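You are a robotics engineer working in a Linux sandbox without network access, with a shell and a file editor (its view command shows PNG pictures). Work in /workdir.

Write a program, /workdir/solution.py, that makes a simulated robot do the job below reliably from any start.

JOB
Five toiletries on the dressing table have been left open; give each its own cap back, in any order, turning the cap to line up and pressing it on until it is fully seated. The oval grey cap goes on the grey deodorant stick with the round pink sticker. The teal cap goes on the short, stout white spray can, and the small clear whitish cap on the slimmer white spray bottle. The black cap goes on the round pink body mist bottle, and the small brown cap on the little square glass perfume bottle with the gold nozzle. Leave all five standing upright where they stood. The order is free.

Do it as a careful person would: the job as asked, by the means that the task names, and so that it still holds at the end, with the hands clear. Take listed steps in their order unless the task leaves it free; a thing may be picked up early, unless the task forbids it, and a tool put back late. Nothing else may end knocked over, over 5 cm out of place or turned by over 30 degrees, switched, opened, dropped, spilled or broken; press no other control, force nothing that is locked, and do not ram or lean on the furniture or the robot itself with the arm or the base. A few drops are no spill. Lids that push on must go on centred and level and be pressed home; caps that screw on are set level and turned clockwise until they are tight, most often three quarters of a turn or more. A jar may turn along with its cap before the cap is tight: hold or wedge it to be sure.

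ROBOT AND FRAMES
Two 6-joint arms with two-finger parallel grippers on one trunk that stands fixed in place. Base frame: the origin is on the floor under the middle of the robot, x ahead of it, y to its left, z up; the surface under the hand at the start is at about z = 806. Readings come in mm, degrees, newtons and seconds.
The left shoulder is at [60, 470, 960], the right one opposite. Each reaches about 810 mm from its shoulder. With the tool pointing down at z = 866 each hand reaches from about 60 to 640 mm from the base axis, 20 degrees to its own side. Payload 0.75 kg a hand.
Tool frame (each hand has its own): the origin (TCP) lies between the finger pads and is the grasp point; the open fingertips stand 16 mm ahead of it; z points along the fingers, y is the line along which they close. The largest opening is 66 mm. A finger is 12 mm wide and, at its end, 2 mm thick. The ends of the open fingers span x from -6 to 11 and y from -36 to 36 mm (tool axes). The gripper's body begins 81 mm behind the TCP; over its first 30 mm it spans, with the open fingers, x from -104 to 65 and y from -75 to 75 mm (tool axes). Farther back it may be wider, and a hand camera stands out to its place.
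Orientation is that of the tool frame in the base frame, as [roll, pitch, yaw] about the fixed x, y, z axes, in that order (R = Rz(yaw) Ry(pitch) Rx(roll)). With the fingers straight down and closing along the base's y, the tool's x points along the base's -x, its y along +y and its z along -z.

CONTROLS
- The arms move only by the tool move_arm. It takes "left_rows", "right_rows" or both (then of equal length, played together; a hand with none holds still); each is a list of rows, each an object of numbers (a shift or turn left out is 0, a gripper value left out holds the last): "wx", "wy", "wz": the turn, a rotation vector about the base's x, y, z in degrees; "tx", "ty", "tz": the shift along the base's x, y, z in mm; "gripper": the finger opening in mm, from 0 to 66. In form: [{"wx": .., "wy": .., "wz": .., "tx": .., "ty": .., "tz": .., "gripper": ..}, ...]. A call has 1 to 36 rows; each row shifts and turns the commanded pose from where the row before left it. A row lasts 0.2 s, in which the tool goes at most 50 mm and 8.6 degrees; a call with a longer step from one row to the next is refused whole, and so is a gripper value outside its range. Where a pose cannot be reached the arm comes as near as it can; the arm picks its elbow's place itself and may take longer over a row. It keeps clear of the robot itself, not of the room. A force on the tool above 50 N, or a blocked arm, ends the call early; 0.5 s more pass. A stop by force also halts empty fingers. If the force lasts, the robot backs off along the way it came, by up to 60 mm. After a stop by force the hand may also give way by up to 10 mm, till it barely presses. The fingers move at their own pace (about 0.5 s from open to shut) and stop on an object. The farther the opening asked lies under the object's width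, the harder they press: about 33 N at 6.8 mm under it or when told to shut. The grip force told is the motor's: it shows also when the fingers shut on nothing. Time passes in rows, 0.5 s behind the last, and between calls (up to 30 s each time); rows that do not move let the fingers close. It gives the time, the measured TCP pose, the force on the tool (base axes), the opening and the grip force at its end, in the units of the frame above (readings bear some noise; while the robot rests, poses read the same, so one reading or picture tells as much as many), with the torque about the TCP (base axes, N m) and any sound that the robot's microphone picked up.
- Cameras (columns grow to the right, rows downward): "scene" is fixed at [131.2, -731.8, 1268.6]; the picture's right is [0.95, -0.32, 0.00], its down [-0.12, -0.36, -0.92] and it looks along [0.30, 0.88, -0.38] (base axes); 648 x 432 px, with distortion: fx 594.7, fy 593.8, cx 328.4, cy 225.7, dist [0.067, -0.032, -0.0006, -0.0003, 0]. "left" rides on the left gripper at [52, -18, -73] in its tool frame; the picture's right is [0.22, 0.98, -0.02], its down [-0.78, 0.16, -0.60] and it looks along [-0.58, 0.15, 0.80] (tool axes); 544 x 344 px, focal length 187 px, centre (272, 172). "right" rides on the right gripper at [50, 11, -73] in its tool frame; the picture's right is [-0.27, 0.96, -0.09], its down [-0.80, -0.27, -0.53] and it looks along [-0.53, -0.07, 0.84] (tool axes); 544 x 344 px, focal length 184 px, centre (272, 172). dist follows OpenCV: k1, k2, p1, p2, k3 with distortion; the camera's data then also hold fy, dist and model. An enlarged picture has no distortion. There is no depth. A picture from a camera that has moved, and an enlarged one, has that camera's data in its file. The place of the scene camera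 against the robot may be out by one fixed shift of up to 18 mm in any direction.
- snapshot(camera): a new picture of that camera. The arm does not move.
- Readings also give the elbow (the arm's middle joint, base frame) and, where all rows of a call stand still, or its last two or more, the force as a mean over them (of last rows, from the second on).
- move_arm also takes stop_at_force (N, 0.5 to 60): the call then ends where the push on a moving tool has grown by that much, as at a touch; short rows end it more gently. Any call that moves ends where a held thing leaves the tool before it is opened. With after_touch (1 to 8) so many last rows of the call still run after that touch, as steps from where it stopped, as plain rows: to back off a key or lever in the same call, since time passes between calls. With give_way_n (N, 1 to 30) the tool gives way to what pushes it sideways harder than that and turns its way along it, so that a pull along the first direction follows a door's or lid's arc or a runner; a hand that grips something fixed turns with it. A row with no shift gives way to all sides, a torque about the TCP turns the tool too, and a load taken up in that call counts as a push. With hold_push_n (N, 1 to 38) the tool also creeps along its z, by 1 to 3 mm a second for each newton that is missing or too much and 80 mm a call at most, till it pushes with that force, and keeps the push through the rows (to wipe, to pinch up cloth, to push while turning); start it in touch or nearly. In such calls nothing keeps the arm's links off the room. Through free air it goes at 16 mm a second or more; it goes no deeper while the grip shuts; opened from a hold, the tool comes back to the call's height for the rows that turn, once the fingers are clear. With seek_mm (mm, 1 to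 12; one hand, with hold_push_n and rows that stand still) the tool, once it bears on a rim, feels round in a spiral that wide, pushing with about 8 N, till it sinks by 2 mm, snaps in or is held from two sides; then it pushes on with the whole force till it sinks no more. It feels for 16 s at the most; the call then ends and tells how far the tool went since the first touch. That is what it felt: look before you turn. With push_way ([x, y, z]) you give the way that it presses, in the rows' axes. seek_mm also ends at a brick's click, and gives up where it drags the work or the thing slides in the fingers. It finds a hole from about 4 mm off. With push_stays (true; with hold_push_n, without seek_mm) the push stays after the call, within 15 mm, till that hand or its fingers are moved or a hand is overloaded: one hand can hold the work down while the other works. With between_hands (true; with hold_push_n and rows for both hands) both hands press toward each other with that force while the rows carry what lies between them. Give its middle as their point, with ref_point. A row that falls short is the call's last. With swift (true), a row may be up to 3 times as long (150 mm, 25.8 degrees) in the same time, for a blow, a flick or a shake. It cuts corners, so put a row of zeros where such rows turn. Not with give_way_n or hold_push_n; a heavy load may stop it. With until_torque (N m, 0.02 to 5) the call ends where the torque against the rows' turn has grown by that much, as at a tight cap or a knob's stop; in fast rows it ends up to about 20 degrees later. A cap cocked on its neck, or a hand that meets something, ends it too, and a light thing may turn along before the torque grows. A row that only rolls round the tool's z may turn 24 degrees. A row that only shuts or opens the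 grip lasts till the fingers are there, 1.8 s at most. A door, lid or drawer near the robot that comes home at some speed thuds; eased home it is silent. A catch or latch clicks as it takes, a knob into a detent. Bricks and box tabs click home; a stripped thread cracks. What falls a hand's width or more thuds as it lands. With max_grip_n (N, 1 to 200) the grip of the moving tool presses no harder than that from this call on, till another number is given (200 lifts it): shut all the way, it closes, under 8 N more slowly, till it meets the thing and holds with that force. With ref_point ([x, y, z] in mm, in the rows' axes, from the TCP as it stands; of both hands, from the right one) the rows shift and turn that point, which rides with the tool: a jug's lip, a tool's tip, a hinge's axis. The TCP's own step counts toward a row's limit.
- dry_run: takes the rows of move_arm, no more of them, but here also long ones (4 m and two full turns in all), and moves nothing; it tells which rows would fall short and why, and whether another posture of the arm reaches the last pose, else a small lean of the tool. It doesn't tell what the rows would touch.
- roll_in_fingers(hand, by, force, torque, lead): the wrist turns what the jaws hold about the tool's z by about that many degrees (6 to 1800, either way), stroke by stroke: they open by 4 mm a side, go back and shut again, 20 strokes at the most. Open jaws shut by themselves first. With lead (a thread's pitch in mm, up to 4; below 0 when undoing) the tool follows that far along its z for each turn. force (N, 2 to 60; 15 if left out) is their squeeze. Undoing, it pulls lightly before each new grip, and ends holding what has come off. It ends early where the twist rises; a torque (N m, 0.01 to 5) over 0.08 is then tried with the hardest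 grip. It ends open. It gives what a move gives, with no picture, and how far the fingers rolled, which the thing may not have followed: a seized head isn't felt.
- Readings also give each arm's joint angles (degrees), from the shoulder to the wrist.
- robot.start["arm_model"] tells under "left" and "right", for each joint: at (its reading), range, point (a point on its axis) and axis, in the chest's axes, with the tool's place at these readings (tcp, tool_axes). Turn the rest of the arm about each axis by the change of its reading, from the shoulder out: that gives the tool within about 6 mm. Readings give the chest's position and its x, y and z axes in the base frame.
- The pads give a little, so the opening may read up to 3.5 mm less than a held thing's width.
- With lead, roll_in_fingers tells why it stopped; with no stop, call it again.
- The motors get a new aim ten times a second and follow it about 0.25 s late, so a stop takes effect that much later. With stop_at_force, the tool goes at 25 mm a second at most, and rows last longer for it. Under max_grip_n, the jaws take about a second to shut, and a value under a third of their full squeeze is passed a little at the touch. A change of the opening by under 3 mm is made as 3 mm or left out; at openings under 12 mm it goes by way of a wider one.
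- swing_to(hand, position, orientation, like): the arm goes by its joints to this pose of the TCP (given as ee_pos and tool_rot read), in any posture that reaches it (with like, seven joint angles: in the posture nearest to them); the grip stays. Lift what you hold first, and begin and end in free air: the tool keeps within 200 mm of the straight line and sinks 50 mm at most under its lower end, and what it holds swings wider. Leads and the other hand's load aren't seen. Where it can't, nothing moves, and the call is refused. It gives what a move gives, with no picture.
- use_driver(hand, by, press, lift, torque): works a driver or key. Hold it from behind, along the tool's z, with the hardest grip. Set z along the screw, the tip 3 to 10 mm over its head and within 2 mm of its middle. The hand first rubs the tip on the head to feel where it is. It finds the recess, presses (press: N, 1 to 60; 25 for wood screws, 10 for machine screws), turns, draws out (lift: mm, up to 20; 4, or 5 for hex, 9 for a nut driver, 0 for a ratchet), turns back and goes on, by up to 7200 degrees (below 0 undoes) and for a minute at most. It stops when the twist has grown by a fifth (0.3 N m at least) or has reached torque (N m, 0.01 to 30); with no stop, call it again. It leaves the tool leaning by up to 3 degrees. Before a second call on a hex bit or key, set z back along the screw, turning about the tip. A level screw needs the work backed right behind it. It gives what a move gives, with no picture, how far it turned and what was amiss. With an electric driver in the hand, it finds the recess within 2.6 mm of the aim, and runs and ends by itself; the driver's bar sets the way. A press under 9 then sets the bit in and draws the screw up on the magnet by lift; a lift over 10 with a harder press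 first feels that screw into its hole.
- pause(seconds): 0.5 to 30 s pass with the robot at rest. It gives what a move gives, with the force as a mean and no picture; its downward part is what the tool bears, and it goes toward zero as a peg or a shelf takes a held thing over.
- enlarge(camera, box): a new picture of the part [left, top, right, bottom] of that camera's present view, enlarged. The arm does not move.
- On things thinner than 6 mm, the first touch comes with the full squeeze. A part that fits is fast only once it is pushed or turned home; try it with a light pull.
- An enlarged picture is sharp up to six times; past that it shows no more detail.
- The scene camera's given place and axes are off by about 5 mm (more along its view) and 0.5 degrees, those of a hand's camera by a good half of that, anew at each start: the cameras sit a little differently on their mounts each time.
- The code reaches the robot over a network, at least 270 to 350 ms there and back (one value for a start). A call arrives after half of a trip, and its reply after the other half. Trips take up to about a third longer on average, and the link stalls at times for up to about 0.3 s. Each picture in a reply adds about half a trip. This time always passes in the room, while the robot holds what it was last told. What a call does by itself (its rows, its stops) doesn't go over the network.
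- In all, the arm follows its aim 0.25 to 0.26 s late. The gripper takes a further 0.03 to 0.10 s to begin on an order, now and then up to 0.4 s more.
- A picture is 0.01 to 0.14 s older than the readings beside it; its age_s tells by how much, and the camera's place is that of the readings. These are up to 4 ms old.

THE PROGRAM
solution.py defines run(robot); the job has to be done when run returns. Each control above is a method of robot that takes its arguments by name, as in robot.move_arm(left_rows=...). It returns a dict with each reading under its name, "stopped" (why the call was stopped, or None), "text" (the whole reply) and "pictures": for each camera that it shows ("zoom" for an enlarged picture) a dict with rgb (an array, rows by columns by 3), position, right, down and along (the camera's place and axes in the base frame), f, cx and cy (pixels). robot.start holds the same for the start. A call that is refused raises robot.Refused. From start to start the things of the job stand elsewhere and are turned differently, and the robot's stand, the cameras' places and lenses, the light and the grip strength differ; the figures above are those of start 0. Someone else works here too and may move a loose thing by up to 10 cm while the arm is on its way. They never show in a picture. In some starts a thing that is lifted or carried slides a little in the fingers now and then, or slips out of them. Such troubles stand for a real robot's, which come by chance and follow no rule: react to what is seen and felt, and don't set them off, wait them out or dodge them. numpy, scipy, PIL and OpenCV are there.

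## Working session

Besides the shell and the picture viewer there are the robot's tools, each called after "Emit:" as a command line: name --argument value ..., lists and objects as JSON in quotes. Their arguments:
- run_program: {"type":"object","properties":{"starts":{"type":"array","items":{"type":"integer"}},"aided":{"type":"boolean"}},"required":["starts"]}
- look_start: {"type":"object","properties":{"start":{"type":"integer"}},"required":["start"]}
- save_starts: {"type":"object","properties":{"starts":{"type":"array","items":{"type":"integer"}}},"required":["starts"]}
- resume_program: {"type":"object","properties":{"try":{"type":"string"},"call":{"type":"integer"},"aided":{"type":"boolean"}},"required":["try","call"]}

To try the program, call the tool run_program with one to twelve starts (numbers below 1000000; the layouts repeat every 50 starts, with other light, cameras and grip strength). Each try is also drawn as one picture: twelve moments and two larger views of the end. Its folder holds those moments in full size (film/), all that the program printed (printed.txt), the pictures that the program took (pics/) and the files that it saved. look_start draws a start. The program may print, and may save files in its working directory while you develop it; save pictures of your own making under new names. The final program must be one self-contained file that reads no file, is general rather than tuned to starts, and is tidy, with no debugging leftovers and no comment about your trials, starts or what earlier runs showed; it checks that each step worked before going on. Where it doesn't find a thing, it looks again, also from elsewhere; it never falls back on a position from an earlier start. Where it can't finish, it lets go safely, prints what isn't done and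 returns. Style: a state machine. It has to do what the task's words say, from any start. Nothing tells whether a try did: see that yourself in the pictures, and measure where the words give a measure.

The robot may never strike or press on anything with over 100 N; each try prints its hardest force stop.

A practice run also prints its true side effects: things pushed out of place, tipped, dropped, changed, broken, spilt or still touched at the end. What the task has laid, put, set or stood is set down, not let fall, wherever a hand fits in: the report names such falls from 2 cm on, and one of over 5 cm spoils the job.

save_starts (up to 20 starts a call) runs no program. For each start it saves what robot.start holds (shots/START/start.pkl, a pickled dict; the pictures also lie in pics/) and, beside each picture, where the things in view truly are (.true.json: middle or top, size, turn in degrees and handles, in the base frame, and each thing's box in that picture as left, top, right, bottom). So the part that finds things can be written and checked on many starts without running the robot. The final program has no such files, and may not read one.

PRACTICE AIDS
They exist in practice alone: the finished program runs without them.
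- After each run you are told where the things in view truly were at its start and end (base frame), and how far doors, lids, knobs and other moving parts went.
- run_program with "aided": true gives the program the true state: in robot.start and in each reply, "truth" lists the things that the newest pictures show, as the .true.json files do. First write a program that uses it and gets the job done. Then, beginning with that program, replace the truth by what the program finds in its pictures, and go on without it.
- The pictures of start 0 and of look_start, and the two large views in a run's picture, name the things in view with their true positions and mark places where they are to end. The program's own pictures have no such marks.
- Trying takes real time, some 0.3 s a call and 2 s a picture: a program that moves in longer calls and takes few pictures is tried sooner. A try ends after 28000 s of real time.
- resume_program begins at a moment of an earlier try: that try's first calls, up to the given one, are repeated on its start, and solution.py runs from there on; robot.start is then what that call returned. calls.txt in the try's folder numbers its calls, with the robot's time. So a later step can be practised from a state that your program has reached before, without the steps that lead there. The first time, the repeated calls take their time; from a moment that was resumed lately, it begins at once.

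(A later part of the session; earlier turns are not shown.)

```bash
cd /workdir/dev; cat p6_job.py
```

```text
# ------------------------------------------------------------------- the job

# Poses to look from, for the left hand (the right one's are mirrored): x, y, heading, lean.
HIGH_POSES = [(400, 270, 0, 0), (390, 200, -45, 0), (370, 130, -10, -10), (340, 60, -20, 25),
              (300, 130, 10, 10), (330, 190, 45, 5), (290, 220, 0, 25), (310, 290, -50, 20)]
LOW_POSES = [(270, 310, -55, 10), (310, 250, -80, 0), (400, 300, -75, 0), (400, 140, -55, 0), (350, 190, -30, -10),
             (310, 20, -30, 0), (400, 80, 20, -5), (400, 260, 45, -10), (310, 310, 0, 0)]
POSE_SHIFTS = [(0, 0, 0, 0), (-20, -30, 12, 5), (-10, -12, -12, -3)]
PARK = {"left": (280, 420), "right": (270, -320)}
PARK_HEIGHT, LOOK_HEIGHT, CARRY_HEIGHT = 240, 200, 180  # of the tool over the table
PLAIN = 0.4  # the share of its outline that a thing must show in a close picture
TRIES = 6  # for each cap


class Job:
    """A state machine: each state is a method that returns the next one, or raises Trouble."""

    def __init__(self, robot):
        self.arms = [Arm(robot, "left"), Arm(robot, "right")]
        self.table = self.room = None  # the height of the table top, and points of what else stands on it
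        self.views, self.things, self.misses, self.homes = [], {}, [], {}
        self.scans, self.tries = 0, Counter()
        self.on, self.done = set(), set()  # caps that were set on their bottles, and those that have snapped home
        self.arm, self.cap, self.bottle = self.arms[0], None, None  # what is being worked with and on
        self.scales = self.lean = self.headings = None
        self.held = None  # the place and axes of the held cap in the tool frame

    # Moving about.

    def park(self, arm):
        pos = np.r_[PARK[arm.side], self.table + PARK_HEIGHT]
        if np.linalg.norm(arm.pose()[0] - pos) > 30:
            arm.travel(pos, attitude(bearing(arm, pos), 0), None if self.held else OPEN)

    def rise(self):
        pos, rot = self.arm.pose()
        self.arm.move(np.r_[pos[:2], max(pos[2], self.table + CARRY_HEIGHT)], rot)

    def columns(self, *but):
        """What stands in the way, as upright columns; of a tall thing the bare top may have gone unseen."""
        tops = np.where(self.room[:, 2] > self.table + 120, np.maximum(self.room[:, 2], self.table + 265),
                        self.room[:, 2] + 25)
        known = [[*thing.top, thing.size[0] / 2] for thing in self.things.values() if thing not in but]
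        return np.vstack([np.c_[self.room[:, :2], tops, np.full(len(tops), 5)], *known])

    def holding_at(self, place, heading):
        """The tool pose that holds the cap level with its rim at a place; an oval cap is turned to the heading."""
        cap = self.carried()
        rot = from_rotvec([-cap.state[4], -cap.state[5], 0]) @ self.arm.pose()[1]
        present = np.degrees(np.arctan2(-rot[0, 1], rot[1, 1]))
        rot = turn(2, np.radians(heading - lined_up(present, cap))) @ rot
        return place - rot @ self.held[0], rot

    @property
    def seat(self):
        return self.bottle.world(SEATS[self.bottle.name] * UP)

    @property
    def gape(self):
        return self.cap.size[1] + 18

    # Looking and listening.

    def look_from(self, arm, height, x, y, heading, lean):
        sign = np.sign(SHOULDER[arm.side][1])
        pos, rot = np.array([x, sign * y, height]), attitude(sign * heading, lean)
        for _ in range(40):
            if arm.reaches(pos, rot) and arm.joints_for(pos, rot)[2] > np.radians(40):
                arm.travel(pos, rot)
                return [arm.look()]
            pos[:2] += 5 * unit(SHOULDER[arm.side][:2] - pos[:2])
        return []

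    def spot(self, thing, doubt=0.003):
        """Take a close picture of a thing, make sure that it is still there, and fit it to all its pictures."""
        if np.abs(self.arm.in_picture(thing.top - 30 * UP) - 0.5).max() > 0.49:
            return
        view = self.arm.zoom(thing, self.carried()) if self.held else self.arm.zoom(thing)
        if self.held:
            self.check_hold(view)
        yaw, tilt, before = 8 * (thing.name in YAWS), 4 if thing.name in self.on else 0.3, thing.changed()
        share = thing.catch(view, leeway(2, 1.5, yaw, tilt, doubt), min(0.03 * len(thing.views), 0.15))
        moved = thing.views and (share < 0.7 * np.median(thing.shares) or np.linalg.norm(thing.top - before.top) > 3.5)
        if share < PLAIN or moved:
            self.misses.append(before)
            self.on.discard(thing.name)
            raise Trouble(f"the {thing.name} is not where it was")
        thing.views.append(view)
        thing.shares.append(share)
        likely = np.r_[thing.state[:4], 0, 0, self.scales]
        thing.fit(thing.views, leeway(4, 4, yaw, tilt, doubt), (2, 1.5, 1, 0.6), 1.0, likely)

    def look_round(self, thing, doubt):
        """Measure a thing from three sides; doubt is the share by which its size may be out."""
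        back, lean = (65, 10) if thing.top[2] < self.table + 55 else (110, 20)
        thing.views, thing.shares = [], []
        for sway, far in ((-40, 1), (0, 1.7), (40, 1)):
            heading = bearing(self.arm, thing.foot) / 2 + sway
            pos = np.r_[thing.foot[:2], self.table + CARRY_HEIGHT] - back * far * turn(2, np.radians(heading))[:, 0]
            pos, rot = np.maximum(pos, [260, -330, 0]), attitude(heading, lean * far)
            for _ in range(20):
                if self.arm.reaches(pos, rot) and clearance(pos, rot, OPEN, self.columns()) > 25:
                    self.arm.travel(pos, rot, OPEN)
                    self.spot(thing, doubt)
                    break
                pos[:2] += 5 * unit(SHOULDER[self.arm.side][:2] - pos[:2])

    def carried(self):
        """The cap, put where the hand now holds it."""
        pos, rot = self.arm.pose()
        self.cap.put(pos + rot @ self.held[0], rot @ self.held[1])
        return self.cap

    def gripped(self):
        return self.cap.size[1] / 2 < self.arm.width < self.gape - 5

    def note_hold(self):
        pos, rot = self.arm.pose()
        self.held = rot.T @ (self.cap.foot - pos), rot.T @ self.cap.rot

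    def note_grip(self):
        """See where the shutting fingers have pushed the cap, which still stands on its ground."""
        self.note_hold()
        self.held[0][1] = 0
        free = leeway(1.0, 0.1, 3 * (self.cap.name in YAWS), 3 if self.cap.name in self.on else 0.5)
        free[6, 6] = 0.01
        if not self.gripped() or self.cap.catch(self.arm.zoom(self.carried()), free, 0.03) < 0.7 * PLAIN:
            self.let_go()
            raise Trouble(f"the {self.cap.name} is not gripped")
        self.note_hold()

    def check_hold(self, view):
        """See how the cap sits in the fingers; it may have slid or turned between the pads."""
        kept, slid, across = self.cap.changed(), self.cap.changed(), unit(view.tool[1][:2, 1])
        tight = leeway(0.15, 0.15, 0.5 * (self.cap.name in YAWS), 0.2)
        loose = tight + leeway(3, 3)
        loose[:2, :2] -= 2.8 * np.outer(across, across)
        loose[4:6, 4:6] += np.radians(5) * np.outer(across, across)
        as_kept, as_slid = kept.fit([view], tight, (1.5, 1, 0.6), 1.5), slid.catch(view, loose)
        if not self.gripped() or max(as_kept, as_slid) < PLAIN:
            raise Trouble(f"the {self.cap.name} is not held properly")
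        self.cap.state = (slid if as_slid > as_kept + 0.1 else kept).state
        self.note_hold()
        view.cover = ConvexHull(self.cap.changed([0, 0, -0.5, 0, 0, 0, 0.05, 0.03]).corners).equations

    def let_go(self):
        self.arm.release(self.gape)
        self.held = None

    def snapped(self):
        """Whether the cap has been heard to snap home, and not to pop off again."""
        return self.arm.sounds.rfind("snap") > self.arm.sounds.rfind("pop")

    # The states.

    def survey(self):
        """Look round from high up to calibrate the arms and find the table top."""
        height = min(arm.pose()[0][2] for arm in self.arms)
        for poses in ([(320, 290, 0, 10)], HIGH_POSES):
            for arm in self.arms:
                for pose in poses:
                    self.views += self.look_from(arm, height, *pose)
        calibrate(self.arms, self.views)
        self.table = table_height(self.views)
        return self.scan

    def scan(self):
        """Look over the whole table, each time from other places, and find the bottles and caps."""
        views, poses = [], np.add(LOW_POSES, POSE_SHIFTS[self.scans % len(POSE_SHIFTS)])
        self.scans += 1
        for arm in self.arms:
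            for pose in poses:
                views += self.look_from(arm, self.table + LOOK_HEIGHT, *pose)
        if self.room is None:
            views += self.views
            self.room = calibrate(self.arms, views)
        usual = np.r_[self.table * UP, np.zeros(5)]
        in_hand = {self.cap.name} if self.held else set()
        caps = find_things([Thing(name, usual) for name in PAIRS if name not in self.on | in_hand], views, self.misses)
        bottles = [Thing(bottle, usual, capped(name) if name in self.on else None) for name, bottle in PAIRS.items()]
        for name, bottle in zip(PAIRS, bottles):
            bottle.state[6:] = caps.get(name, self.things.get(bottle.name, bottle)).state[6:]
        self.things = caps | find_things(bottles, views, self.misses)
        self.table = np.median([self.table] + [thing.foot[2] for thing in self.things.values()])
        self.room = obstacles(self.room, self.table, self.things.values())
        return self.put_down if self.held else self.choose

    def choose(self):
        """Choose a cap, the arm for it, and how the hand takes it and sets it on."""
        names = [name for name in PAIRS if name not in self.done and self.tries[name] < TRIES]
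        if not names:
            return self.finish
        name = min(names, key=self.tries.__getitem__)
        self.tries[name] += 1
        if PAIRS[name] not in self.things:
            raise Trouble(f"the {PAIRS[name]} is not found")
        bottle = self.bottle = self.things[PAIRS[name]]
        if name not in self.things:
            self.on.add(name)
        cap = self.cap = self.things.get(name) or Thing(name, np.r_[self.seat, bottle.state[3:]])
        top, plans = self.table + CARRY_HEIGHT, []
        for k, arm in enumerate(self.arms):
            arm.sounds = ""
            for lean in range(5, 51, 5):
                give = take = best_heading(arm, self.seat, bottle, top, lean, self.gape, self.columns(cap, bottle))
                if name not in self.on:
                    take = best_heading(arm, cap.foot, cap, top, lean, self.gape, self.columns(cap), 0.3)
                plans.append((take[0] + give[0] + ((lean - 15) / 25) ** 2, k, lean, (take[1], give[1])))
        cost, k, self.lean, self.headings = min(plans)
        if cost == np.inf:
            raise Trouble(f"neither arm reaches both the {name} and its bottle")
        self.arm = self.arms[k]
        self.park(self.arms[1 - k])
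        return self.inspect if name in self.on else self.measure

    def measure(self):
        """Measure the bottle and its cap, which is made to the same scale."""
        self.scales = self.bottle.state[6:].copy()
        self.look_round(self.bottle, 0.03)
        self.scales = self.cap.state[6:] = self.bottle.state[6:].copy()
        self.look_round(self.cap, 0.005)
        return self.pick

    def inspect(self):
        """See how a cap that has not snapped home sits on its bottle; if askew, it comes off again."""
        self.bottle.parts = self.bottle.parts[-1:]
        self.measure()
        off, tilt = self.cap.foot - self.seat, np.degrees(np.linalg.norm(self.cap.state[4:6]))
        return self.pick if np.linalg.norm(off[:2]) > 1.5 or tilt > 4 else self.press

    def pick(self):
        """Come down on the cap, looking at it on the way, grip it gently and lift it."""
        arm, cap = self.arm, self.cap
        for height in (self.table + CARRY_HEIGHT - 25 - cap.foot[2], 45, 12, 0):
            rot = attitude(lined_up(self.headings[0], cap), self.lean)
            pos = cap.foot + (PINCH_HEIGHT + height) * UP - rot @ PINCH
            if height > 45:
                arm.travel(pos, rot, self.gape)
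            else:
                arm.move(pos, rot, pace=5 + height / 3)
            self.spot(cap, 0.005)
        self.scales = cap.state[6:].copy()
        self.homes.setdefault(cap.name, cap.foot[:2].copy())
        arm.grip()
        self.note_grip()
        self.rise()
        return self.recover if cap.name in self.on else self.carry

    def carry(self):
        """Bring the cap over its bottle."""
        del self.things[self.cap.name]
        rot = attitude(self.headings[1], self.lean)
        self.arm.travel(np.r_[(self.seat - rot @ self.held[0])[:2], self.table + CARRY_HEIGHT], rot)
        self.spot(self.bottle)
        return self.line_up

    def line_up(self):
        """Line the cap up just over the nozzle, by pictures that show both."""
        arm, cap, bottle = self.arm, self.cap, self.bottle
        for attempt in range(6):
            for gap in (36, 18):
                arm.move(*self.holding_at(bottle.top + gap * UP, lined_up(self.headings[1], bottle)), pace=gap / 3)
                self.spot(bottle)
            free = arm.lower(self.held[0], bottle.top + 5 * UP)
            self.spot(bottle)
            off, tilt = np.linalg.norm((cap.foot - bottle.top)[:2]), np.degrees(np.linalg.norm(cap.state[4:6]))
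            if free and off < 0.9 + 0.1 * attempt and tilt < 3:
                return self.set_on
        raise Trouble(f"the {cap.name} does not line up")

    def set_on(self):
        """Lower the cap until it rests, and let go."""
        arm, rot = self.arm, self.arm.pose()[1]
        self.on.add(self.cap.name)
        arm.lower(self.held[0], self.seat + UP)
        self.let_go()
        arm.move(arm.pose()[0] + 45 * UP, rot, pace=8)
        self.cap.put(self.seat + UP, turn(2, self.bottle.state[3]))
        if not self.snapped() and self.cap.catch(arm.zoom(self.cap), leeway(1.5, 0.7, 0, 1), 0.1) < 0.7 * PLAIN:
            raise Trouble(f"the {self.cap.name} has not settled on its bottle")
        return self.press

    def press(self):
        """Press on the middle of the cap with the shut fingertips, ever harder, until it snaps home."""
        arm, top = self.arm, self.cap.top
        if not self.snapped():
            rot = attitude(self.headings[1], self.lean)
            arm.travel(top + 60 * UP - rot @ TIP, rot)
            arm.move(top + 16 * UP - rot @ TIP, rot, pace=6, grip=0)
            arm.lower(TIP, top + UP)
            for push in range(3, 43, 3):
                slipped = arm.where(TIP)[2] < self.seat[2] + self.cap.size[2] - 4
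                if self.snapped() or slipped or np.linalg.norm(arm.force) > 43:
                    break
                arm.bear_down(top - rot @ TIP, rot, push)
            arm.relax()
        return self.confirm

    def confirm(self):
        """With the hand clear, make sure that the cap has snapped home and that the bottle stands with it on."""
        bottle = self.bottle
        self.rise()
        if not self.snapped():
            raise Trouble(f"the {self.cap.name} has not snapped home")
        self.done.add(self.cap.name)
        bottle.parts = capped(self.cap.name)
        if bottle.catch(self.arm.zoom(bottle), leeway(2, 1), 0.05) < 0.7 * PLAIN:
            raise Trouble(f"the {bottle.name} is not where it was")
        return self.choose

    def put_down(self):
        """Stand the held cap on a free spot of the table, near where it came from."""
        arm, cap, top, plans = self.arm, self.cap, self.table + CARRY_HEIGHT, []
        for shift in ((0, 0), (0, 35), (0, -35), (35, 0), (35, 35), (35, -35), (0, 70), (0, -70)):
            place = (*(self.homes[cap.name] + shift), self.table)
            cost, heading = best_heading(arm, np.array(place), None, top, self.lean, self.gape, self.columns(), 0.3)
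            plans.append((cost + np.hypot(*shift) / 15, heading, place))
        _, heading, place = min(plans)
        arm.travel(*self.holding_at(place + (CARRY_HEIGHT - 25) * UP, heading))
        arm.move(*self.holding_at(place + 20 * UP, heading), pace=12)
        arm.lower(self.held[0], place - 4 * UP)
        self.things[cap.name] = self.carried()
        cap.put(np.r_[cap.foot[:2], self.table], turn(2, cap.state[3]))
        self.let_go()
        self.rise()
        return self.choose

    def recover(self):
        """Get the hands clear and look at everything anew."""
        if self.table is None:
            return self.survey
        if self.held and (self.snapped() or not self.gripped()):
            self.let_go()
        if self.held:
            self.on.discard(self.cap.name)
        elif self.snapped():
            self.done.add(self.cap.name)
        self.rise()
        self.park(self.arm)
        return self.scan

    def finish(self):
        for arm in self.arms:
            self.park(arm)

    def report(self):
        for name, bottle in PAIRS.items():
            if name not in self.done:
                print(f"Not done: the {name} is not seated on the {bottle}.")
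            elif bottle not in self.things:
                print(f"Not sure: the {bottle} got its cap, but is no longer seen standing.")


def run(robot):
    job = Job(robot)
    state, troubles = job.survey, 0
    while state and troubles < TRIES:
        if state == job.choose:
            troubles = 0
        try:
            state = state()
        except (Trouble, robot.Refused) as trouble:
            print(f"Trouble: {trouble}.")
            state, troubles = job.recover, troubles + 1
    job.report()
```

```bash
cd /workdir/dev; cat p3_things.py p4_find.py p5_plan.py
```

```text
# -------------------------------------------------------------------- things

def loft(*rings, squareness=2.0):
    """Corners of a convex solid through rings (height, half length[, half width])."""
    angles = np.linspace(0, 2 * np.pi, 32, endpoint=False)
    circle = np.c_[np.cos(angles), np.sin(angles)]
    circle = np.sign(circle) * np.abs(circle) ** (2 / squareness)
    return np.vstack([np.c_[circle * ring[1:], np.full(len(angles), ring[0])] for ring in rings])


# Each shape is a list of convex parts, from the top down, at its usual size.
SHAPES = {
    "perfume bottle": [loft((78.8, 5.45), (86.3, 5.45), (87.3, 4.4)),
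                       loft((65.6, 6.65), (72.85, 6.65), (73.7, 6.2)),
                       loft((1.0, 15.9, 10.2), (62.7, 15.9, 10.2), (64.6, 14.8, 9.8), squareness=10)],
    "body mist": [loft((102.1, 5.35), (109.9, 5.35), (110.7, 4.55)),
                  loft((87.9, 10.3), (96.3, 10.45), (97.0, 10.2)),
                  loft((0, 16.2), (3.6, 18.35), (81.5, 18.35), (88.0, 12.0))],
    "spray bottle": [loft((98.35, 5.55), (105.45, 5.55), (106.4, 5.05)),
                     loft((83.5, 7.15), (92.55, 7.2), (93.2, 6.6)),
                     loft((0.3, 12.2), (3.25, 13.45), (75.05, 13.4), (83.4, 7.9))],
    "spray can": [loft((92.25, 5.7), (99.5, 5.75), (100.4, 5.2)),
                  loft((79.0, 8.9), (86.4, 8.95), (87.0, 8.4)),
                  loft((0.2, 16.15), (3.3, 17.4), (75.05, 17.3), (77.45, 15.05))],
    "deodorant stick": [loft((73.1, 18.3, 8.7), (87.8, 18.6, 8.5), (92.7, 16.4, 7.3), (98.6, 7.4, 3.7), squareness=2.5),
                        loft((73.1, 24.45, 14.2), squareness=2.5),
                        loft((1.7, 21.8, 12.85), (73.1, 24.4, 14.35), squareness=2.5)],
    "brown cap": [loft((0, 10.3), (28.8, 10.3), (29.9, 9.5))],
    "black cap": [loft((0, 16.8), (32.9, 16.8), (34.2, 15.4))],
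    "clear cap": [loft((29.0, 9.5)), loft((0, 9.45)), loft((0, 9.45), (29.0, 9.45)),
                  loft((0, 11.0), (29.3, 11.0), (30.55, 10.2))],
    "teal cap": [loft((0, 17.25), (33.95, 17.2), (35.8, 15.85))],
    "oval cap": [loft((0, 24.45, 14.3), (20.85, 25.25, 14.6), (26.8, 22.3, 12.95), (35.4, 10.4, 5.75), squareness=2.5)],
}
PAIRS = {"brown cap": "perfume bottle", "black cap": "body mist", "clear cap": "spray bottle",
         "teal cap": "spray can", "oval cap": "deodorant stick"}
PLAY = (0, 1), (0.1, 0.5)  # between postures so many radians apart, two views may disagree by so many mm
SEATS = {"perfume bottle": 66.2, "body mist": 88.3, "spray bottle": 83.6, "spray can": 79.0, "deodorant stick": 73.4}


class Thing:
    """A shape with a state: its foot (3), yaw, tilt (2), and the logs of its width and height scales."""

    def __init__(self, name, state, parts=None):
        self.name, self.state = name, np.array(state, float)
        self.parts = parts or SHAPES[name]
        self.views, self.shares = [], []  # its close pictures, and how much of its outline each showed

    @property
    def foot(self):
        return self.state[:3]

    @property
    def size(self):
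        return np.ptp(np.vstack(self.parts), axis=0) * np.exp(self.state[[6, 6, 7]])

    @property
    def top(self):
        return self.world(np.array([0, 0, self.parts[0][:, 2].max()]))

    @property
    def rot(self):
        return from_rotvec([self.state[4], self.state[5], 0]) @ turn(2, self.state[3])

    @property
    def corners(self):
        return self.world(np.vstack(self.parts))

    def world(self, points):
        return (points * np.exp(self.state[[6, 6, 7]])) @ self.rot.T + self.foot

    def changed(self, by=0.0):
        return Thing(self.name, self.state + by, self.parts)

    def put(self, foot, rot):
        tilt = unit(np.cross(UP, rot[:, 2])) * np.arccos(np.clip(rot[2, 2], -1, 1))
        level = from_rotvec(-tilt) @ rot
        self.state[:6] = *foot, np.arctan2(level[1, 0], level[0, 0]), *tilt[:2]

    def outline(self, view, spacing):
        """Points of the shape, about spacing mm apart, on its outline in a view, and their normals there."""
        spacing *= view.scale_at(self.top)
        points, normals, covers = [], [], []
        for part in self.parts:
            pixels = view.project(self.world(part))
            ring = cv2.convexHull(pixels.astype(np.float32), returnPoints=False)[:, 0]
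            after = np.roll(ring, -1)
            sides = pixels[after] - pixels[ring]
            outward = unit(sides[:, ::-1] * [1, -1])
            ends = np.r_[0, np.cumsum(np.linalg.norm(sides, axis=1))]
            count = int(np.clip(ends[-1] / spacing, 8, 300))
            along = np.interp((np.arange(count) + 0.5) / count * ends[-1], ends, np.arange(len(ends)))
            side, share = along.astype(int), (along % 1)[:, None]
            places = pixels[ring[side]] + share * sides[side]
            bare = np.ones(count, bool)
            for directions, bounds in covers:
                bare &= (places @ directions.T - bounds).max(1) > 0.5
            covers.append((outward, np.sum(outward * pixels[ring], 1)))
            points.append((part[ring[side]] * (1 - share) + part[after[side]] * share)[bare])
            normals.append(outward[side][bare])
        return np.vstack(points), np.vstack(normals)

    def edges(self, view, shift, reach, spacing):
        """Outline points in sight, their normals, the edges within reach mm of them, and how plain these are."""
        points, normals = self.outline(view, spacing)
        seen = view.sees(self.world(points))
        points, normals, scale = points[seen], normals[seen], view.scale_at(self.top)
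        pixels = view.project(self.world(points)) + shift * scale
        return points, normals, *view.edges_near(pixels, normals, 1.5 + reach * scale)

    def fit(self, views, leeway, reaches=(4, 2.5, 1.5, 0.8), spacing=2.0, likely=None):
        """Draw the outline onto the edges in the views; gives the share of it that then lies on an edge.

        leeway is how far each value may stray from the likely state. The last view counts as exact,
        while the others may be a little out, as the arm's joints have some play.
        """
        likely = self.state.copy() if likely is None else likely
        shifts = np.zeros((len(views), 2))
        play = np.array([np.interp(np.linalg.norm(view.q - views[-1].q), *PLAY) for view in views[:-1]])[:, None]
        for reach in reaches:
            found = [self.edges(view, shift, reach, spacing) for view, shift in zip(views, shifts)]
            if sum(len(f[0]) for f in found) < 12:
                return 0.0
            points, normals, edges, plain = (np.concatenate(column) for column in zip(*found))
            owner = np.repeat(np.arange(len(views)), [len(f[0]) for f in found])
            scale = np.array([view.scale_at(self.top) for view in views])[owner, None]
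            normals = normals / (0.5 + 0.4 * reach * scale)

            def gaps(thing):
                places = thing.world(points)
                pixels = np.vstack([view.project(places[owner == k]) for k, view in enumerate(views)])
                return np.sum((pixels + shifts[owner] * scale - edges) * normals, 1)

            off = gaps(self)
            slopes = np.column_stack([(gaps(self.changed(step / 1e3)) - off) * 1e3 for step in leeway]
                                     + [mm * normals * scale * (owner[:, None] == k) for k, mm in enumerate(play)])
            strayed = np.r_[np.linalg.solve(leeway, self.state - likely), (shifts[:-1] / play).ravel()]
            for _ in range(4):
                weights = 0.3 * plain / (1 + off**2) ** 1.5
                change = -np.linalg.solve(slopes.T * weights @ slopes + np.eye(len(strayed)),
                                          slopes.T @ (weights * off) + strayed)
                strayed, off = strayed + change, off + slopes @ change
            self.state, shifts[:-1] = likely + strayed[:8] @ leeway, play * strayed[8:].reshape(-1, 2)
        return float(np.mean(plain * np.exp(-off**2 / 2)))

    def catch(self, view, leeway, margin=0.0):
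        """Fit to one view from several beginnings, since a bright edge inside can hold the outline fast."""
        steps = [(0, 0), (-2, 0), (2, 0), (0, -2), (0, 2), (0, -4), (0, 4)]
        trials = [self.changed(np.r_[view.rot[:, :2] @ step, np.zeros(5)]) for step in steps]
        shares = [trial.fit([view], leeway, (2, 1.5, 1, 0.6), 1.5, self.state) for trial in trials]
        best = np.argmax(shares) if max(shares) > shares[0] + margin else 0
        self.state = trials[best].state
        return shares[best]


def leeway(place=0.0, height=0.0, yaw=0.0, tilt=0.0, size=0.0):
    """How far a fit may move a thing: mm, mm, degrees, degrees and a share of its size."""
    return np.diag(np.r_[place, place, height, np.radians([yaw, tilt, tilt]), size, size] + 1e-6)


def capped(cap):
    """The shape of a cap's bottle with the cap on it."""
    return [SHAPES[cap][-1] + SEATS[PAIRS[cap]] * UP, SHAPES[PAIRS[cap]][-1]]


# ----------------------------------------------------------------- searching

TABLE_AREA = (225, 670), (-400, 550)  # in x and in y
YAWS = {"perfume bottle": 4, "deodorant stick": 4, "oval cap": 4}  # turns to try for shapes that are not round
SHEER = "perfume bottle", "clear cap"  # their outlines are faint
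TINTS = {"perfume bottle": (-0.27, 0.16, 0.06), "brown cap": (-0.7, 0.35, 0.24),
         "body mist": (-0.4, 0.5, -0.21), "black cap": (-1.35, 0.04, -0.04),
         "spray bottle": (0.12, 0.01, -0.01), "clear cap": (0.32, 0.02, -0.04),
         "spray can": (0.26, 0.02, -0.04), "teal cap": (-0.25, -0.88, 0.01),
         "deodorant stick": (0.1, 0.04, -0.015), "oval cap": (0.18, 0.045, -0.015)}


def table_height(views):
    """The height of the level plane on which the fine patterns of the views agree best."""
    patterns = []
    for view in views:
        grey = np.log(cv2.cvtColor(view.rgb, cv2.COLOR_RGB2GRAY).astype(np.float32) + 10)
        fine = cv2.GaussianBlur(grey, None, 1.0) - cv2.GaussianBlur(grey, None, 2.5)
        patterns.append(np.clip(fine / 0.01, -1, 1) * view.clear)
    plane = np.dstack(np.meshgrid(np.arange(240, 500, 2), np.arange(-330, 430, 2), 0.0))
    heights, agreement = views[0].tool[0][2] - np.arange(150, 470, 2.0), []
    for height in heights:
        laid = np.array([view.read(pattern, plane + height * UP) for view, pattern in zip(views, patterns)])
        own = np.sum(laid**2)
        agreement.append((np.sum(laid.sum(0) ** 2) - own) / (np.sum(np.abs(laid).sum(0) ** 2) - own))
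    return heights[np.argmax(agreement)]


def best_views(thing, views, count):
    """The views that show most of a thing, and show it largest."""
    corners = thing.corners[None, ::12]
    shares = [(view.read(view.clear, corners).mean(), view) for view in views]
    shares.sort(key=lambda pair: np.linalg.norm(pair[1].pos - thing.foot) / (pair[0] + 1e-3))
    return [view for share, view in shares if share > 0.6][:count]


def likely_places(model, views, count=16):
    """Where on the table, and how turned, a thing's outline runs best with the grain of the views."""
    shifts = np.dstack(np.meshgrid(*[np.arange(-26, 27, 4.0)] * 2, 0)).reshape(-1, 1, 3)
    turns = YAWS.get(model.name, 1)
    found = []
    for x in np.arange(*TABLE_AREA[0], 56) + 28:
        for y in np.arange(*TABLE_AREA[1], 56) + 28:
            thing = Thing(model.name, np.r_[x, y, model.state[2:]], model.parts)
            chosen = best_views(thing, views, 7)
            for thing.state[3] in np.arange(turns if chosen else 0) * np.pi / turns:
                score = np.zeros(len(shifts))
                for view in chosen:
                    points, normals = thing.outline(view, 6.0)
                    doubled = np.c_[normals[:, 0] ** 2 - normals[:, 1] ** 2, 2 * normals.prod(1)]
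                    score += np.sum(view.read(view.grain, thing.world(points) + shifts) * doubled, 2).mean(1)
                found.append(np.c_[score / (len(chosen) + 0.5), thing.state + np.pad(shifts[:, 0], ((0, 0), (0, 5)))])
    found, things = np.vstack(found + [np.zeros((0, 9))]), []
    while len(found) and len(things) < count:
        things.append(Thing(model.name, found[found[:, 0].argmax(), 1:], model.parts))
        found = found[np.linalg.norm(found[:, 1:3] - things[-1].foot[:2], axis=1) > 22]
    return things


def tint(thing, views):
    """A thing's brightness, redness and yellowness against the table top round it, as logs of ratios."""
    body = thing.parts[-1]
    inside = thing.world((0.4 * body.mean(0) + 0.6 * body)[None, ::3])
    around = np.dstack(np.meshgrid(np.arange(290, 510, 12), np.arange(-260, 340, 12), thing.foot[2]))
    ratios = []
    for view in views:
        own, table = (view.read(view.smooth, p)[view.read(view.clear, p) > 0] for p in (inside, around))
        if len(own) > 5 and len(table) > 20:
            ratios.append(np.log((np.median(own, 0) + 8) / (np.median(table, 0) + 8)))
    red, green, blue = np.median(ratios, 0) if ratios else np.zeros(3)
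    return np.array([(red + green + blue) / 3, red - green, green - blue])


def off_colour(thing, views):
    """How unlike its own colour a thing looks: about 1 is usual, and over 10 it is something else."""
    usual = np.array(TINTS[thing.name])
    spread = np.array([0.25, 0.04, 0.04]) + np.array([0, 0.12, 0.1]) * abs(usual[1])
    return np.sum(((tint(thing, views) - usual) / spread) ** 2)


def find_things(models, views, misses):
    """Find things by shape and colour; each place goes to the thing that fits it best.

    misses are earlier finds that a close look did not bear out.
    """
    rated, things = [], {}
    for model in models:
        free = leeway(5, 3, 30 * (model.name in YAWS), 0, 0.05 if model.name in PAIRS else 0.025)
        for thing in likely_places(model, views):
            near = best_views(thing, views, 8)
            if off_colour(thing, near) < 30:
                share = thing.fit(near, free, (5, 4, 2.5, 2, 1.5, 0.8))
                stretch = np.sum(np.linalg.solve(free, thing.state - model.state)[6:] ** 2)
                missed = sum(m.name == thing.name and np.linalg.norm(m.foot - thing.foot) < 12 for m in misses)
                rated.append((share - 0.02 * off_colour(thing, near) - 0.005 * stretch - 0.08 * missed, thing))
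    for score, thing in sorted(rated, key=lambda pair: -pair[0]):
        taken = any(np.linalg.norm(thing.foot - other.foot) < 20 for other in things.values())
        if score > (0.22 if thing.name in SHEER else 0.33) and not taken:
            things.setdefault(thing.name, thing)
    return things


# ------------------------------------------------------------------ planning

PINCH = np.array([2.5, 0.0, 6.0])  # the point of the pads that is laid on a cap's axis
PINCH_HEIGHT = 19  # over the cap's rim
OVAL = "oval cap", "deodorant stick"
TIP = np.array([7.5, 0.0, 15.5])  # the point of the shut fingertips that presses


def hand_balls(width):
    """The hand as balls (x, y, z, radius) in the tool frame."""
    half = width / 2
    side = [(0, half + 2, 11, 7), (0, half + 4, -6, 11), (8, half + 8, -25, 12), (-8, half + 8, -25, 12),
            (16, half + 15, -45, 15), (-16, half + 15, -45, 15), (0, half + 15, -66, 20),
            (10, 65, -88, 16), (-10, 65, -88, 16), (12, 40, -90, 17), (-12, 40, -90, 17),
            (55, 13, -85, 16), (-100, 12, -112, 18), (-75, 12, -123, 18)]
    middle = [(28, 0, -90, 14), (-48, 0, -124, 18), (0, 0, -115, 32), (0, 0, -160, 44), (0, 0, -205, 46)]
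    return np.vstack([side, np.multiply(side, [1, -1, 1, 1]), middle])


def clearance(pos, rot, width, columns):
    """The least gap between the hand and upright columns (x, y, top, radius)."""
    balls = hand_balls(width)
    apart = (balls[:, :3] @ rot.T + pos)[:, None] - columns[:, :3]
    sideways = np.linalg.norm(apart[..., :2], axis=-1) - columns[:, 3]
    return (np.hypot(np.maximum(sideways, 0), np.maximum(apart[..., 2], 0)) - balls[:, 3:]).min()


def bearing(arm, point):
    return np.degrees(np.arctan2(*(point[:2] - SHOULDER[arm.side][:2])[::-1]))


def lined_up(heading, thing):
    """The nearest heading that runs along an oval thing; for others any heading will do."""
    return heading + (np.degrees(thing.state[3]) - heading + 90) % 180 - 90 if thing and thing.name in OVAL else heading


def best_heading(arm, place, thing, top, lean, width, columns, straight=1.0):
    """Cost and heading of the best way to hold a cap at a place, in line with a thing, coming from the height top."""
    outward = bearing(arm, place)
    best = np.inf, outward
    for sway in {lined_up(outward + sway, thing) - outward for sway in range(-105, 106, 15)}:
        rot = attitude(outward + sway, lean)
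        low = place + PINCH_HEIGHT * UP - rot @ PINCH
        high = np.r_[low[:2], top]
        if arm.reaches(low, rot) and arm.reaches(high, rot):
            q = np.degrees(arm.joints_for(low, rot))
            gap = clearance(low, rot, width, columns)
            cost = (max(0, 30 - gap) / 10) ** 3 + (max(0, 35 - q[4]) / 10) ** 2 + (max(0, 60 - q[2]) / 15) ** 2
            cost += straight * (sway / 60) ** 2 * (0.3 + lean / 20)
            best = min(best, (cost, outward + sway))
    return best


def obstacles(points, table, things):
    """Those of the points seen in the room that belong to other things standing over the table."""
    points = points[(points[:, 2] > table + 15) & (points[:, 2] < table + 400) & (np.abs(points[:, :2]).max(1) < 760)]
    for thing in things:
        points = points[np.linalg.norm(points[:, :2] - thing.foot[:2], axis=1) > thing.size[0] / 2 + 15]
    return points[np.sum(np.linalg.norm(points[:, None] - points, axis=2) < 30, 1) > 2]
```

```bash
cd /workdir/dev; cat wrap.py; cat seg.sh; cat show.py; cat off.py; cat smoke.py
```

```text
"""dev wrapper: logs, traces; optional truth instead of search"""
import sys,time,traceback; sys.path.insert(0,'/workdir/dev')
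import numpy as np, sol
from rec import Rec
from sol import *
from off import TN,true_thing
np.set_printoptions(precision=2,suppress=True,linewidth=200)
def run(robot,cheat=False,stop=None):
    r=Rec(robot);real=sys.stdout;sys.stdout=open('out.txt','w',1);T={};J=[]
    dump=r.dump
    def dump2(name,kw,rep):
        dump(name,kw,rep)
        for t in rep.get('truth',[]):
            o=T.get(t['name']);T[t['name']]=t
            if o and 'tilt' in t and 'tilt' in o and 'button' not in t['name'] and 'plug' not in t['name'] and not(J and J[0].held and TN[J[0].cap.name]==t['name']) and (np.abs(np.subtract(o['centre'],t['centre'])).max()>2 or abs(o['tilt']-t['tilt'])>3): print(f'   #{r.n} TRUTH {t["name"]} {o["centre"]}->{t["centre"]} tilt {t["tilt"]}')
        if rep.get('heard'): print(f'   #{r.n} HEARD',rep['heard'])
    r.dump=dump2
    for t in robot.start.get('truth',[]): T[t['name']]=t
    fit=Thing.fit
    def fit2(self,views,*a,**k):
        b=self.state.copy();sh=fit(self,views,*a,**k);who=sys._getframe(1).f_code.co_name
        if views and views[-1].focal>230 and who not in('catch','<listcomp>'):
            print(f'   #{r.n} {who} {self.name} n{len(views)} {sh:.2f} d{(self.state-b)[:3]} ang{np.degrees(self.state[3:6])} sc{self.state[6:]*100}')
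            r.note(fit=who,name=self.name,state=self.state.copy(),share=sh,n=len(views))
        return sh
    Thing.fit=fit2
    catch=Thing.catch
    def catch2(self,*a):
        b=self.state.copy();sh=catch(self,*a);who=sys._getframe(1).f_code.co_name;print(f'   #{r.n} catch {who} {self.name} {sh:.2f} d{(self.state-b)[:3]} {np.degrees(self.state[4:6]).round()}');who=='spot' or r.note(fit=who,name=self.name,state=self.state.copy(),share=sh,n=1);return sh
    Thing.catch=catch2
    edge,nudge=Arm.bear_down,Arm.nudge
    def edge2(self,pos,rot,push):
        edge(self,pos,rot,push);print(f'   #{r.n} bear {push} e{self.pose()[0]-pos} F{self.force}')
    def nudge2(self,sh):
        nudge(self,sh);l=sys._getframe(1).f_locals
        if 'place' in l: print(f'   #{r.n} nudge e{self.where(l["point"])-l["place"]} L{self.load:.1f}')
    Arm.bear_down,Arm.nudge=edge2,nudge2
    def traced(n):
        f=getattr(Job,n)
        def g(self):
            J[:]=[self]
            print(f'#{r.n} {n.upper()} cpu{time.process_time():.0f}',*([self.cap.name,self.arm.side,self.lean,np.array(self.headings),np.degrees(self.arm.q),self.held[0] if self.held else '',self.arm.width] if self.lean else []))
            r.note(state=n,errors=[a.errors for a in self.arms],table=self.table,things={k:t.state.copy() for k,t in self.things.items()},held=self.held,cap=self.cap and self.cap.name,room=self.room)
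            if n==stop: return None
            return f(self)
        g.__name__=n;setattr(Job,n,g)
    names=list(vars(Job));[traced(n) for n in names[names.index('survey'):names.index('finish')+1]]
    let=Job.let_go
    def let2(self):
        p=self.carried().foot.copy();r.note(rest=1,cap=self.cap.state.copy());let(self)
        print(' RESTED',self.cap.name,round(p[2]-self.seat[2],1),'off',(p-self.seat)[:2],self.arm.sounds,'width',self.arm.width)
    Job.let_go=let2
    rel=Arm.release
    def rel2(self,w):
        p=self.pose()[0];rel(self,w);print(f'   #{r.n} release moved',self.pose()[0]-p)
    Arm.release=rel2
    try: sol.run(r)
    except Exception: print(traceback.format_exc());print('CRASH',file=real)
    print('done',len(J[0].done),dict(J[0].tries) if sum(J[0].tries.values())>5 else '',file=real)
#!/bin/bash
# seg.sh RUN from to [grep]
awk -v a=$2 -v b=$3 '{if(match($0,/#[0-9]+/)){n=substr($0,RSTART+1,RLENGTH-1)+0}} n>=a&&n<=b' /workdir/runs/$1/out.txt | grep -E "${4:-.}" | sed 's/  */ /g;s/\[ /[/g' | cut -c1-170
"""show.py run:call ... : the picture with the run's fits"""
from off import *
C={};ims=[]
for a in sys.argv[1:]:
    p,n=a.split(':');V=C.get(p) or C.setdefault(p,rerun(p));v=[v for v in V if v.i<=int(n)][-1];im=v.rgb.copy()
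    for name in {f.get('name') for f in v.fits}-{None}:
        im=draw(v,lastfit(v,name,'check_hold') or lastfit(v,name),im,(255,255,0) if name in PAIRS else (0,255,255),1.5)
    ims.append(cv2.resize(im,(544,344)))
grid(ims,min(3,len(ims)))
import sys,time,pickle,os; sys.path.insert(0,'/workdir/dev')
from rec import load
from sol import *
np.set_printoptions(precision=2,suppress=True,linewidth=200)
class Fake:
    def __init__(s,start): s.start=start
def replay(path):
    L=load(path);rb=Fake(L[0][2]);arms={s:Arm(rb,s) for s in ('left','right')};V=[];T={}
    for i,(n,kw,r) in enumerate(L):
        for t in r.get('truth',[]): T.setdefault(t['name'],t)
        if 'left_ee_pos' in r:
            for a in arms.values(): a.note(r)
        if n in('snapshot','enlarge') and kw['camera']!='scene':
            V.append(View(arms[kw['camera']],list(r['pictures'].values())[0]));V[-1].i=i;V[-1].kind=n
    return list(arms.values()),V,T,L
def grid(ims,cols,out='/workdir/dev/m.png',scale=1):
    ims=list(ims)
    while len(ims)%cols: ims.append(ims[0]*0)
    M=np.vstack([np.hstack(ims[i:i+cols]) for i in range(0,len(ims),cols)])
    if scale!=1: M=cv2.resize(M,None,fx=scale,fy=scale,interpolation=cv2.INTER_AREA)
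    cv2.imwrite(out,M[...,::-1] if M.ndim==3 else M)
def survey(s,run='009'):
    arms,V,T,L=replay(f'/workdir/runs/{run}_start{s}')
    E,P=pickle.load(open(f'/workdir/runs/009_start{s}/cal.pkl','rb'))
    for a,e in zip(arms,E): a.errors=e
    for v in V: v.place()
    return arms,V,T,P
NAMES=['square perfume bottle','pink body mist','small face mist','dry shampoo can','deodorant stick']
TN=dict(zip(['perfume bottle','body mist','spray bottle','spray can','deodorant stick','brown cap','black cap','clear cap','teal cap','oval cap'],NAMES+[n+' cap' for n in NAMES]))
def true_thing(T,name):
    t=T[TN[name]];th=Thing(name,[*t['centre'][:2],t['foot_top_z'][0],np.radians(t['yaw']),0,0,0,0])
    h=th.parts[1][:,2].max() if name in list(TN)[:4] else th.size[2]
    th.state[6:]=np.log([t['size'][0]/th.size[0],t['size'][2]/h]);return th
def draw(v,th,im=None,col=(255,255,0),sp=1.5):
    im=v.rgb.copy() if im is None else im
    p,n=th.outline(v,sp);w=th.world(p)
    for u,s in zip(v.project(w),v.sees(w)):
        if 0<=u[0]<im.shape[1]-1 and 0<=u[1]<im.shape[0]-1: im[int(round(u[1])),int(round(u[0]))]=col if s else (255,0,0)
    return im
def crop(v,th,S=300,sp=1.5):
    px=v.project(th.world(np.vstack(th.parts)));c=(px.min(0)+px.max(0))/2;k=S/(np.ptp(px,axis=0).max()*1.2);o=c-S/2/k
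    im=cv2.warpAffine(v.rgb,np.array([[k,0,-k*o[0]],[0,k,-k*o[1]]]),(S,S),flags=cv2.INTER_CUBIC)
    p,n=th.outline(v,sp);w=th.world(p)
    for u,s in zip((v.project(w)-o)*k,v.sees(w)): cv2.circle(im,tuple(int(t*16) for t in u),12,(255,255,0) if s else (255,0,0),-1,cv2.LINE_AA,4)
    return im
import glob
def rerun(path):
    """views (placed with the run's final calibration), each with .state (job state note), .fits (notes after it), .T truth"""
    L=load(path if '/' in path else '/workdir/runs/'+path);rb=Fake(L[0][2]);arms={s:Arm(rb,s) for s in ('left','right')};V=[];T={};n=-1;st=None
    for name,kw,r in L:
        if name=='note':
            if 'errors' in kw: st=kw
            elif V: V[-1].fits.append(kw)
            continue
        n+=1
        for t in r.get('truth',[]): T[t['name']]=t
        if 'left_ee_pos' in r:
            for a in arms.values(): a.note(r)
        if name in('snapshot','enlarge') and kw['camera']!='scene':
            v=View(arms[kw['camera']],list(r['pictures'].values())[0]);v.i,v.kind,v.st,v.fits,v.T=n,name,st,[],dict(T);V.append(v)
    for a,e in zip(arms.values(),st['errors']): a.errors=e
    for v in V: v.place()
    return V
def lastfit(v,name,who=None):
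    f=[k for k in v.fits if k.get('name')==name and who in (None,k['fit'])]
    return Thing(name,f[0 if who=='check_hold' else -1]['state']) if f else None
def plot(x,y,c,xl,yl,S=(330,300)):
    im=np.full((S[1],S[0],3),255,np.uint8);f=lambda a,b:(int((a-xl[0])/(xl[1]-xl[0])*S[0]),int((yl[1]-b)/(yl[1]-yl[0])*S[1]))
    for b in range(int(yl[0]),int(yl[1])+1): cv2.line(im,f(xl[0],b),f(xl[1],b),(220,)*3 if b else (0,)*3);cv2.putText(im,str(b),f(xl[0],b),0,.35,(0,0,0))
    for a,b,k in zip(x,y,c): cv2.circle(im,f(a,b),2,[(0,0,255),(255,0,0),(0,160,0)][k],-1)
    im[:,-1]=0;im[-1]=0;return im
"""replay a log through wrap.run as far as the calls agree"""
import sys,os;sys.path.insert(0,'/workdir/dev')
from rec import load
import wrap
L=[e for e in load('/workdir/runs/'+sys.argv[1]) if e[0]!='note']
class R:
    start=L[0][2];k=0
    class Refused(Exception): pass
    def __getattr__(s,n):
        def f(**kw):
            R.k+=1
            if R.k>=len(L) or L[R.k][0]!=n: raise RuntimeError(f'diverged at {R.k}')
            return L[R.k][2]
        return f
os.makedirs('/tmp/smoke',exist_ok=True);os.chdir('/tmp/smoke');wrap.run(R())
```

```bash
cd /workdir/dev; cp sol.py ../solution_fallback.py; ./seg.sh 022_start6 70 118; ./seg.sh 022_start6 448 456;  ./seg.sh 022_start12 385 435; grep -n "true\|truly\|body mist\|stick" ../runs/022_start6/printed.txt | head; ls ../runs/022_start6
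```

```text
#72 CHOOSE cpu41
Trouble: the perfume bottle is not found.
#72 RECOVER cpu41
#74 SCAN cpu41
#110 CHOOSE cpu61
#111 MEASURE cpu61 black cap right 35 [8.91 -0.01] [41.31 -11.18 118.79 -1.9 67.32 54.85] 65.9
 #113 catch spot body mist 0.81 d[-0.3 0.11 0.38] [-0. 0.]
 #113 spot body mist n1 0.80 d[-1.14 0.6 1.66] ang[0. -0.11 -0. ] sc[1.57 -4.3 ]
 #115 catch spot body mist 0.55 d[0.45 -1.48 0.03] [-0. -0.]
Trouble: the body mist is not where it was.
#115 RECOVER cpu61 black cap right 35 [8.91 -0.01] [46.03 -8.88 127.51 -27.82 33.01 51.38] 65.9
#117 SCAN cpu61 black cap right 35 [8.91 -0.01] [35.01 -18.54 118.05 2.04 77.79 -0.33] 65.9
#448 CONFIRM cpu91 brown cap right 10 [34.43 30.97] [30.78 25.18 89.75 1.82 53.17 -0.43] 0.0
 #450 catch confirm perfume bottle 0.72 d[0.1 0.33 0.17] [0. -0.]
#450 CHOOSE cpu91 brown cap right 10 [34.43 30.97] [30.81 21.32 82.64 1.76 63.75 -0.67] 0.0
#450 MEASURE cpu92 black cap right 35 [8.92 -0.01] [30.81 21.32 82.64 1.76 63.75 -0.67] 0.0
 #452 catch spot body mist 0.80 d[-0.19 0.16 0.25] [-0. 0.]
 #452 spot body mist n1 0.80 d[-0.77 0.39 1.14] ang[0. -0.15 0.02] sc[1.89 -4.17]
 #454 catch spot body mist 0.55 d[0.54 -1.03 0.15] [-0. -0.]
Trouble: the body mist is not where it was.
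#454 RECOVER cpu92 black cap right 35 [8.92 -0.01] [45.63 -8.84 127.12 -27.14 33.18 50.64] 65.9
#456 SCAN cpu92 black cap right 35 [8.92 -0.01] [34.95 -18.5 118.01 2.13 78.18 -0.08] 65.9
 #385 bear 12 e[0.17 0.57 2.82] F[-1.6 0.8 16.1]
 #386 HEARD snap
 #386 bear 15 e[-0.45 0.4 1.91] F[-3.2 1.5 17.7]
#387 CONFIRM cpu51 teal cap left 10 [-63.93 -29.75] [-27.85 18.07 105.34 -5.17 45.31 -0.54] 0.0
 #389 catch confirm spray can 0.89 d[-0.94 -0.35 -0.22] [-0. 0.]
#389 CHOOSE cpu51 teal cap left 10 [-63.93 -29.75] [-27.82 13.04 101.42 -5.1 54.25 -0.87] 0.0
Trouble: neither arm reaches both the oval cap and its bottle.
#389 RECOVER cpu51 oval cap left 5 [-38.1 -38.18] [-27.82 13.04 101.42 -5.1 54.25 -0.87] 0.0
#391 SCAN cpu51 oval cap left 5 [-38.1 -38.18] [-11.16 -24.42 127.46 -4.7 75.15 -0.65] 65.5
#427 CHOOSE cpu67 oval cap left 5 [-38.1 -38.18] [-39.53 -9.26 123.06 -1.33 62.3 -55.51] 65.5
#428 MEASURE cpu67 oval cap left 30 [108.97 31.63] [-39.53 -9.26 123.06 -1.33 62.3 -55.51] 65.5
 #430 catch spot deodorant stick 0.77 d[1.16 0.49 0.15] [-0. 0.]
 #430 spot deodorant stick n1 0.77 d[0.02 -0.07 -0.06] ang[30.89 -0.18 0.24] sc[-12.8 -10. ]
 #432 catch spot deodorant stick 0.48 d[0.1 -0.01 0.06] [-0. 0.]
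Trouble: the deodorant stick is not where it was.
#432 RECOVER cpu67 oval cap left 30 [108.97 31.63] [-45.39 -11.96 137.74 35.47 30.37 -64.38] 65.5
#434 SCAN cpu67 oval cap left 30 [108.97 31.63] [-10.7 -24.19 128.89 -5.16 74.28 -0.7 ] 65.5
calls.txt
film
film.png
log.pkl
out.txt
pics
printed.txt
solution.py
```

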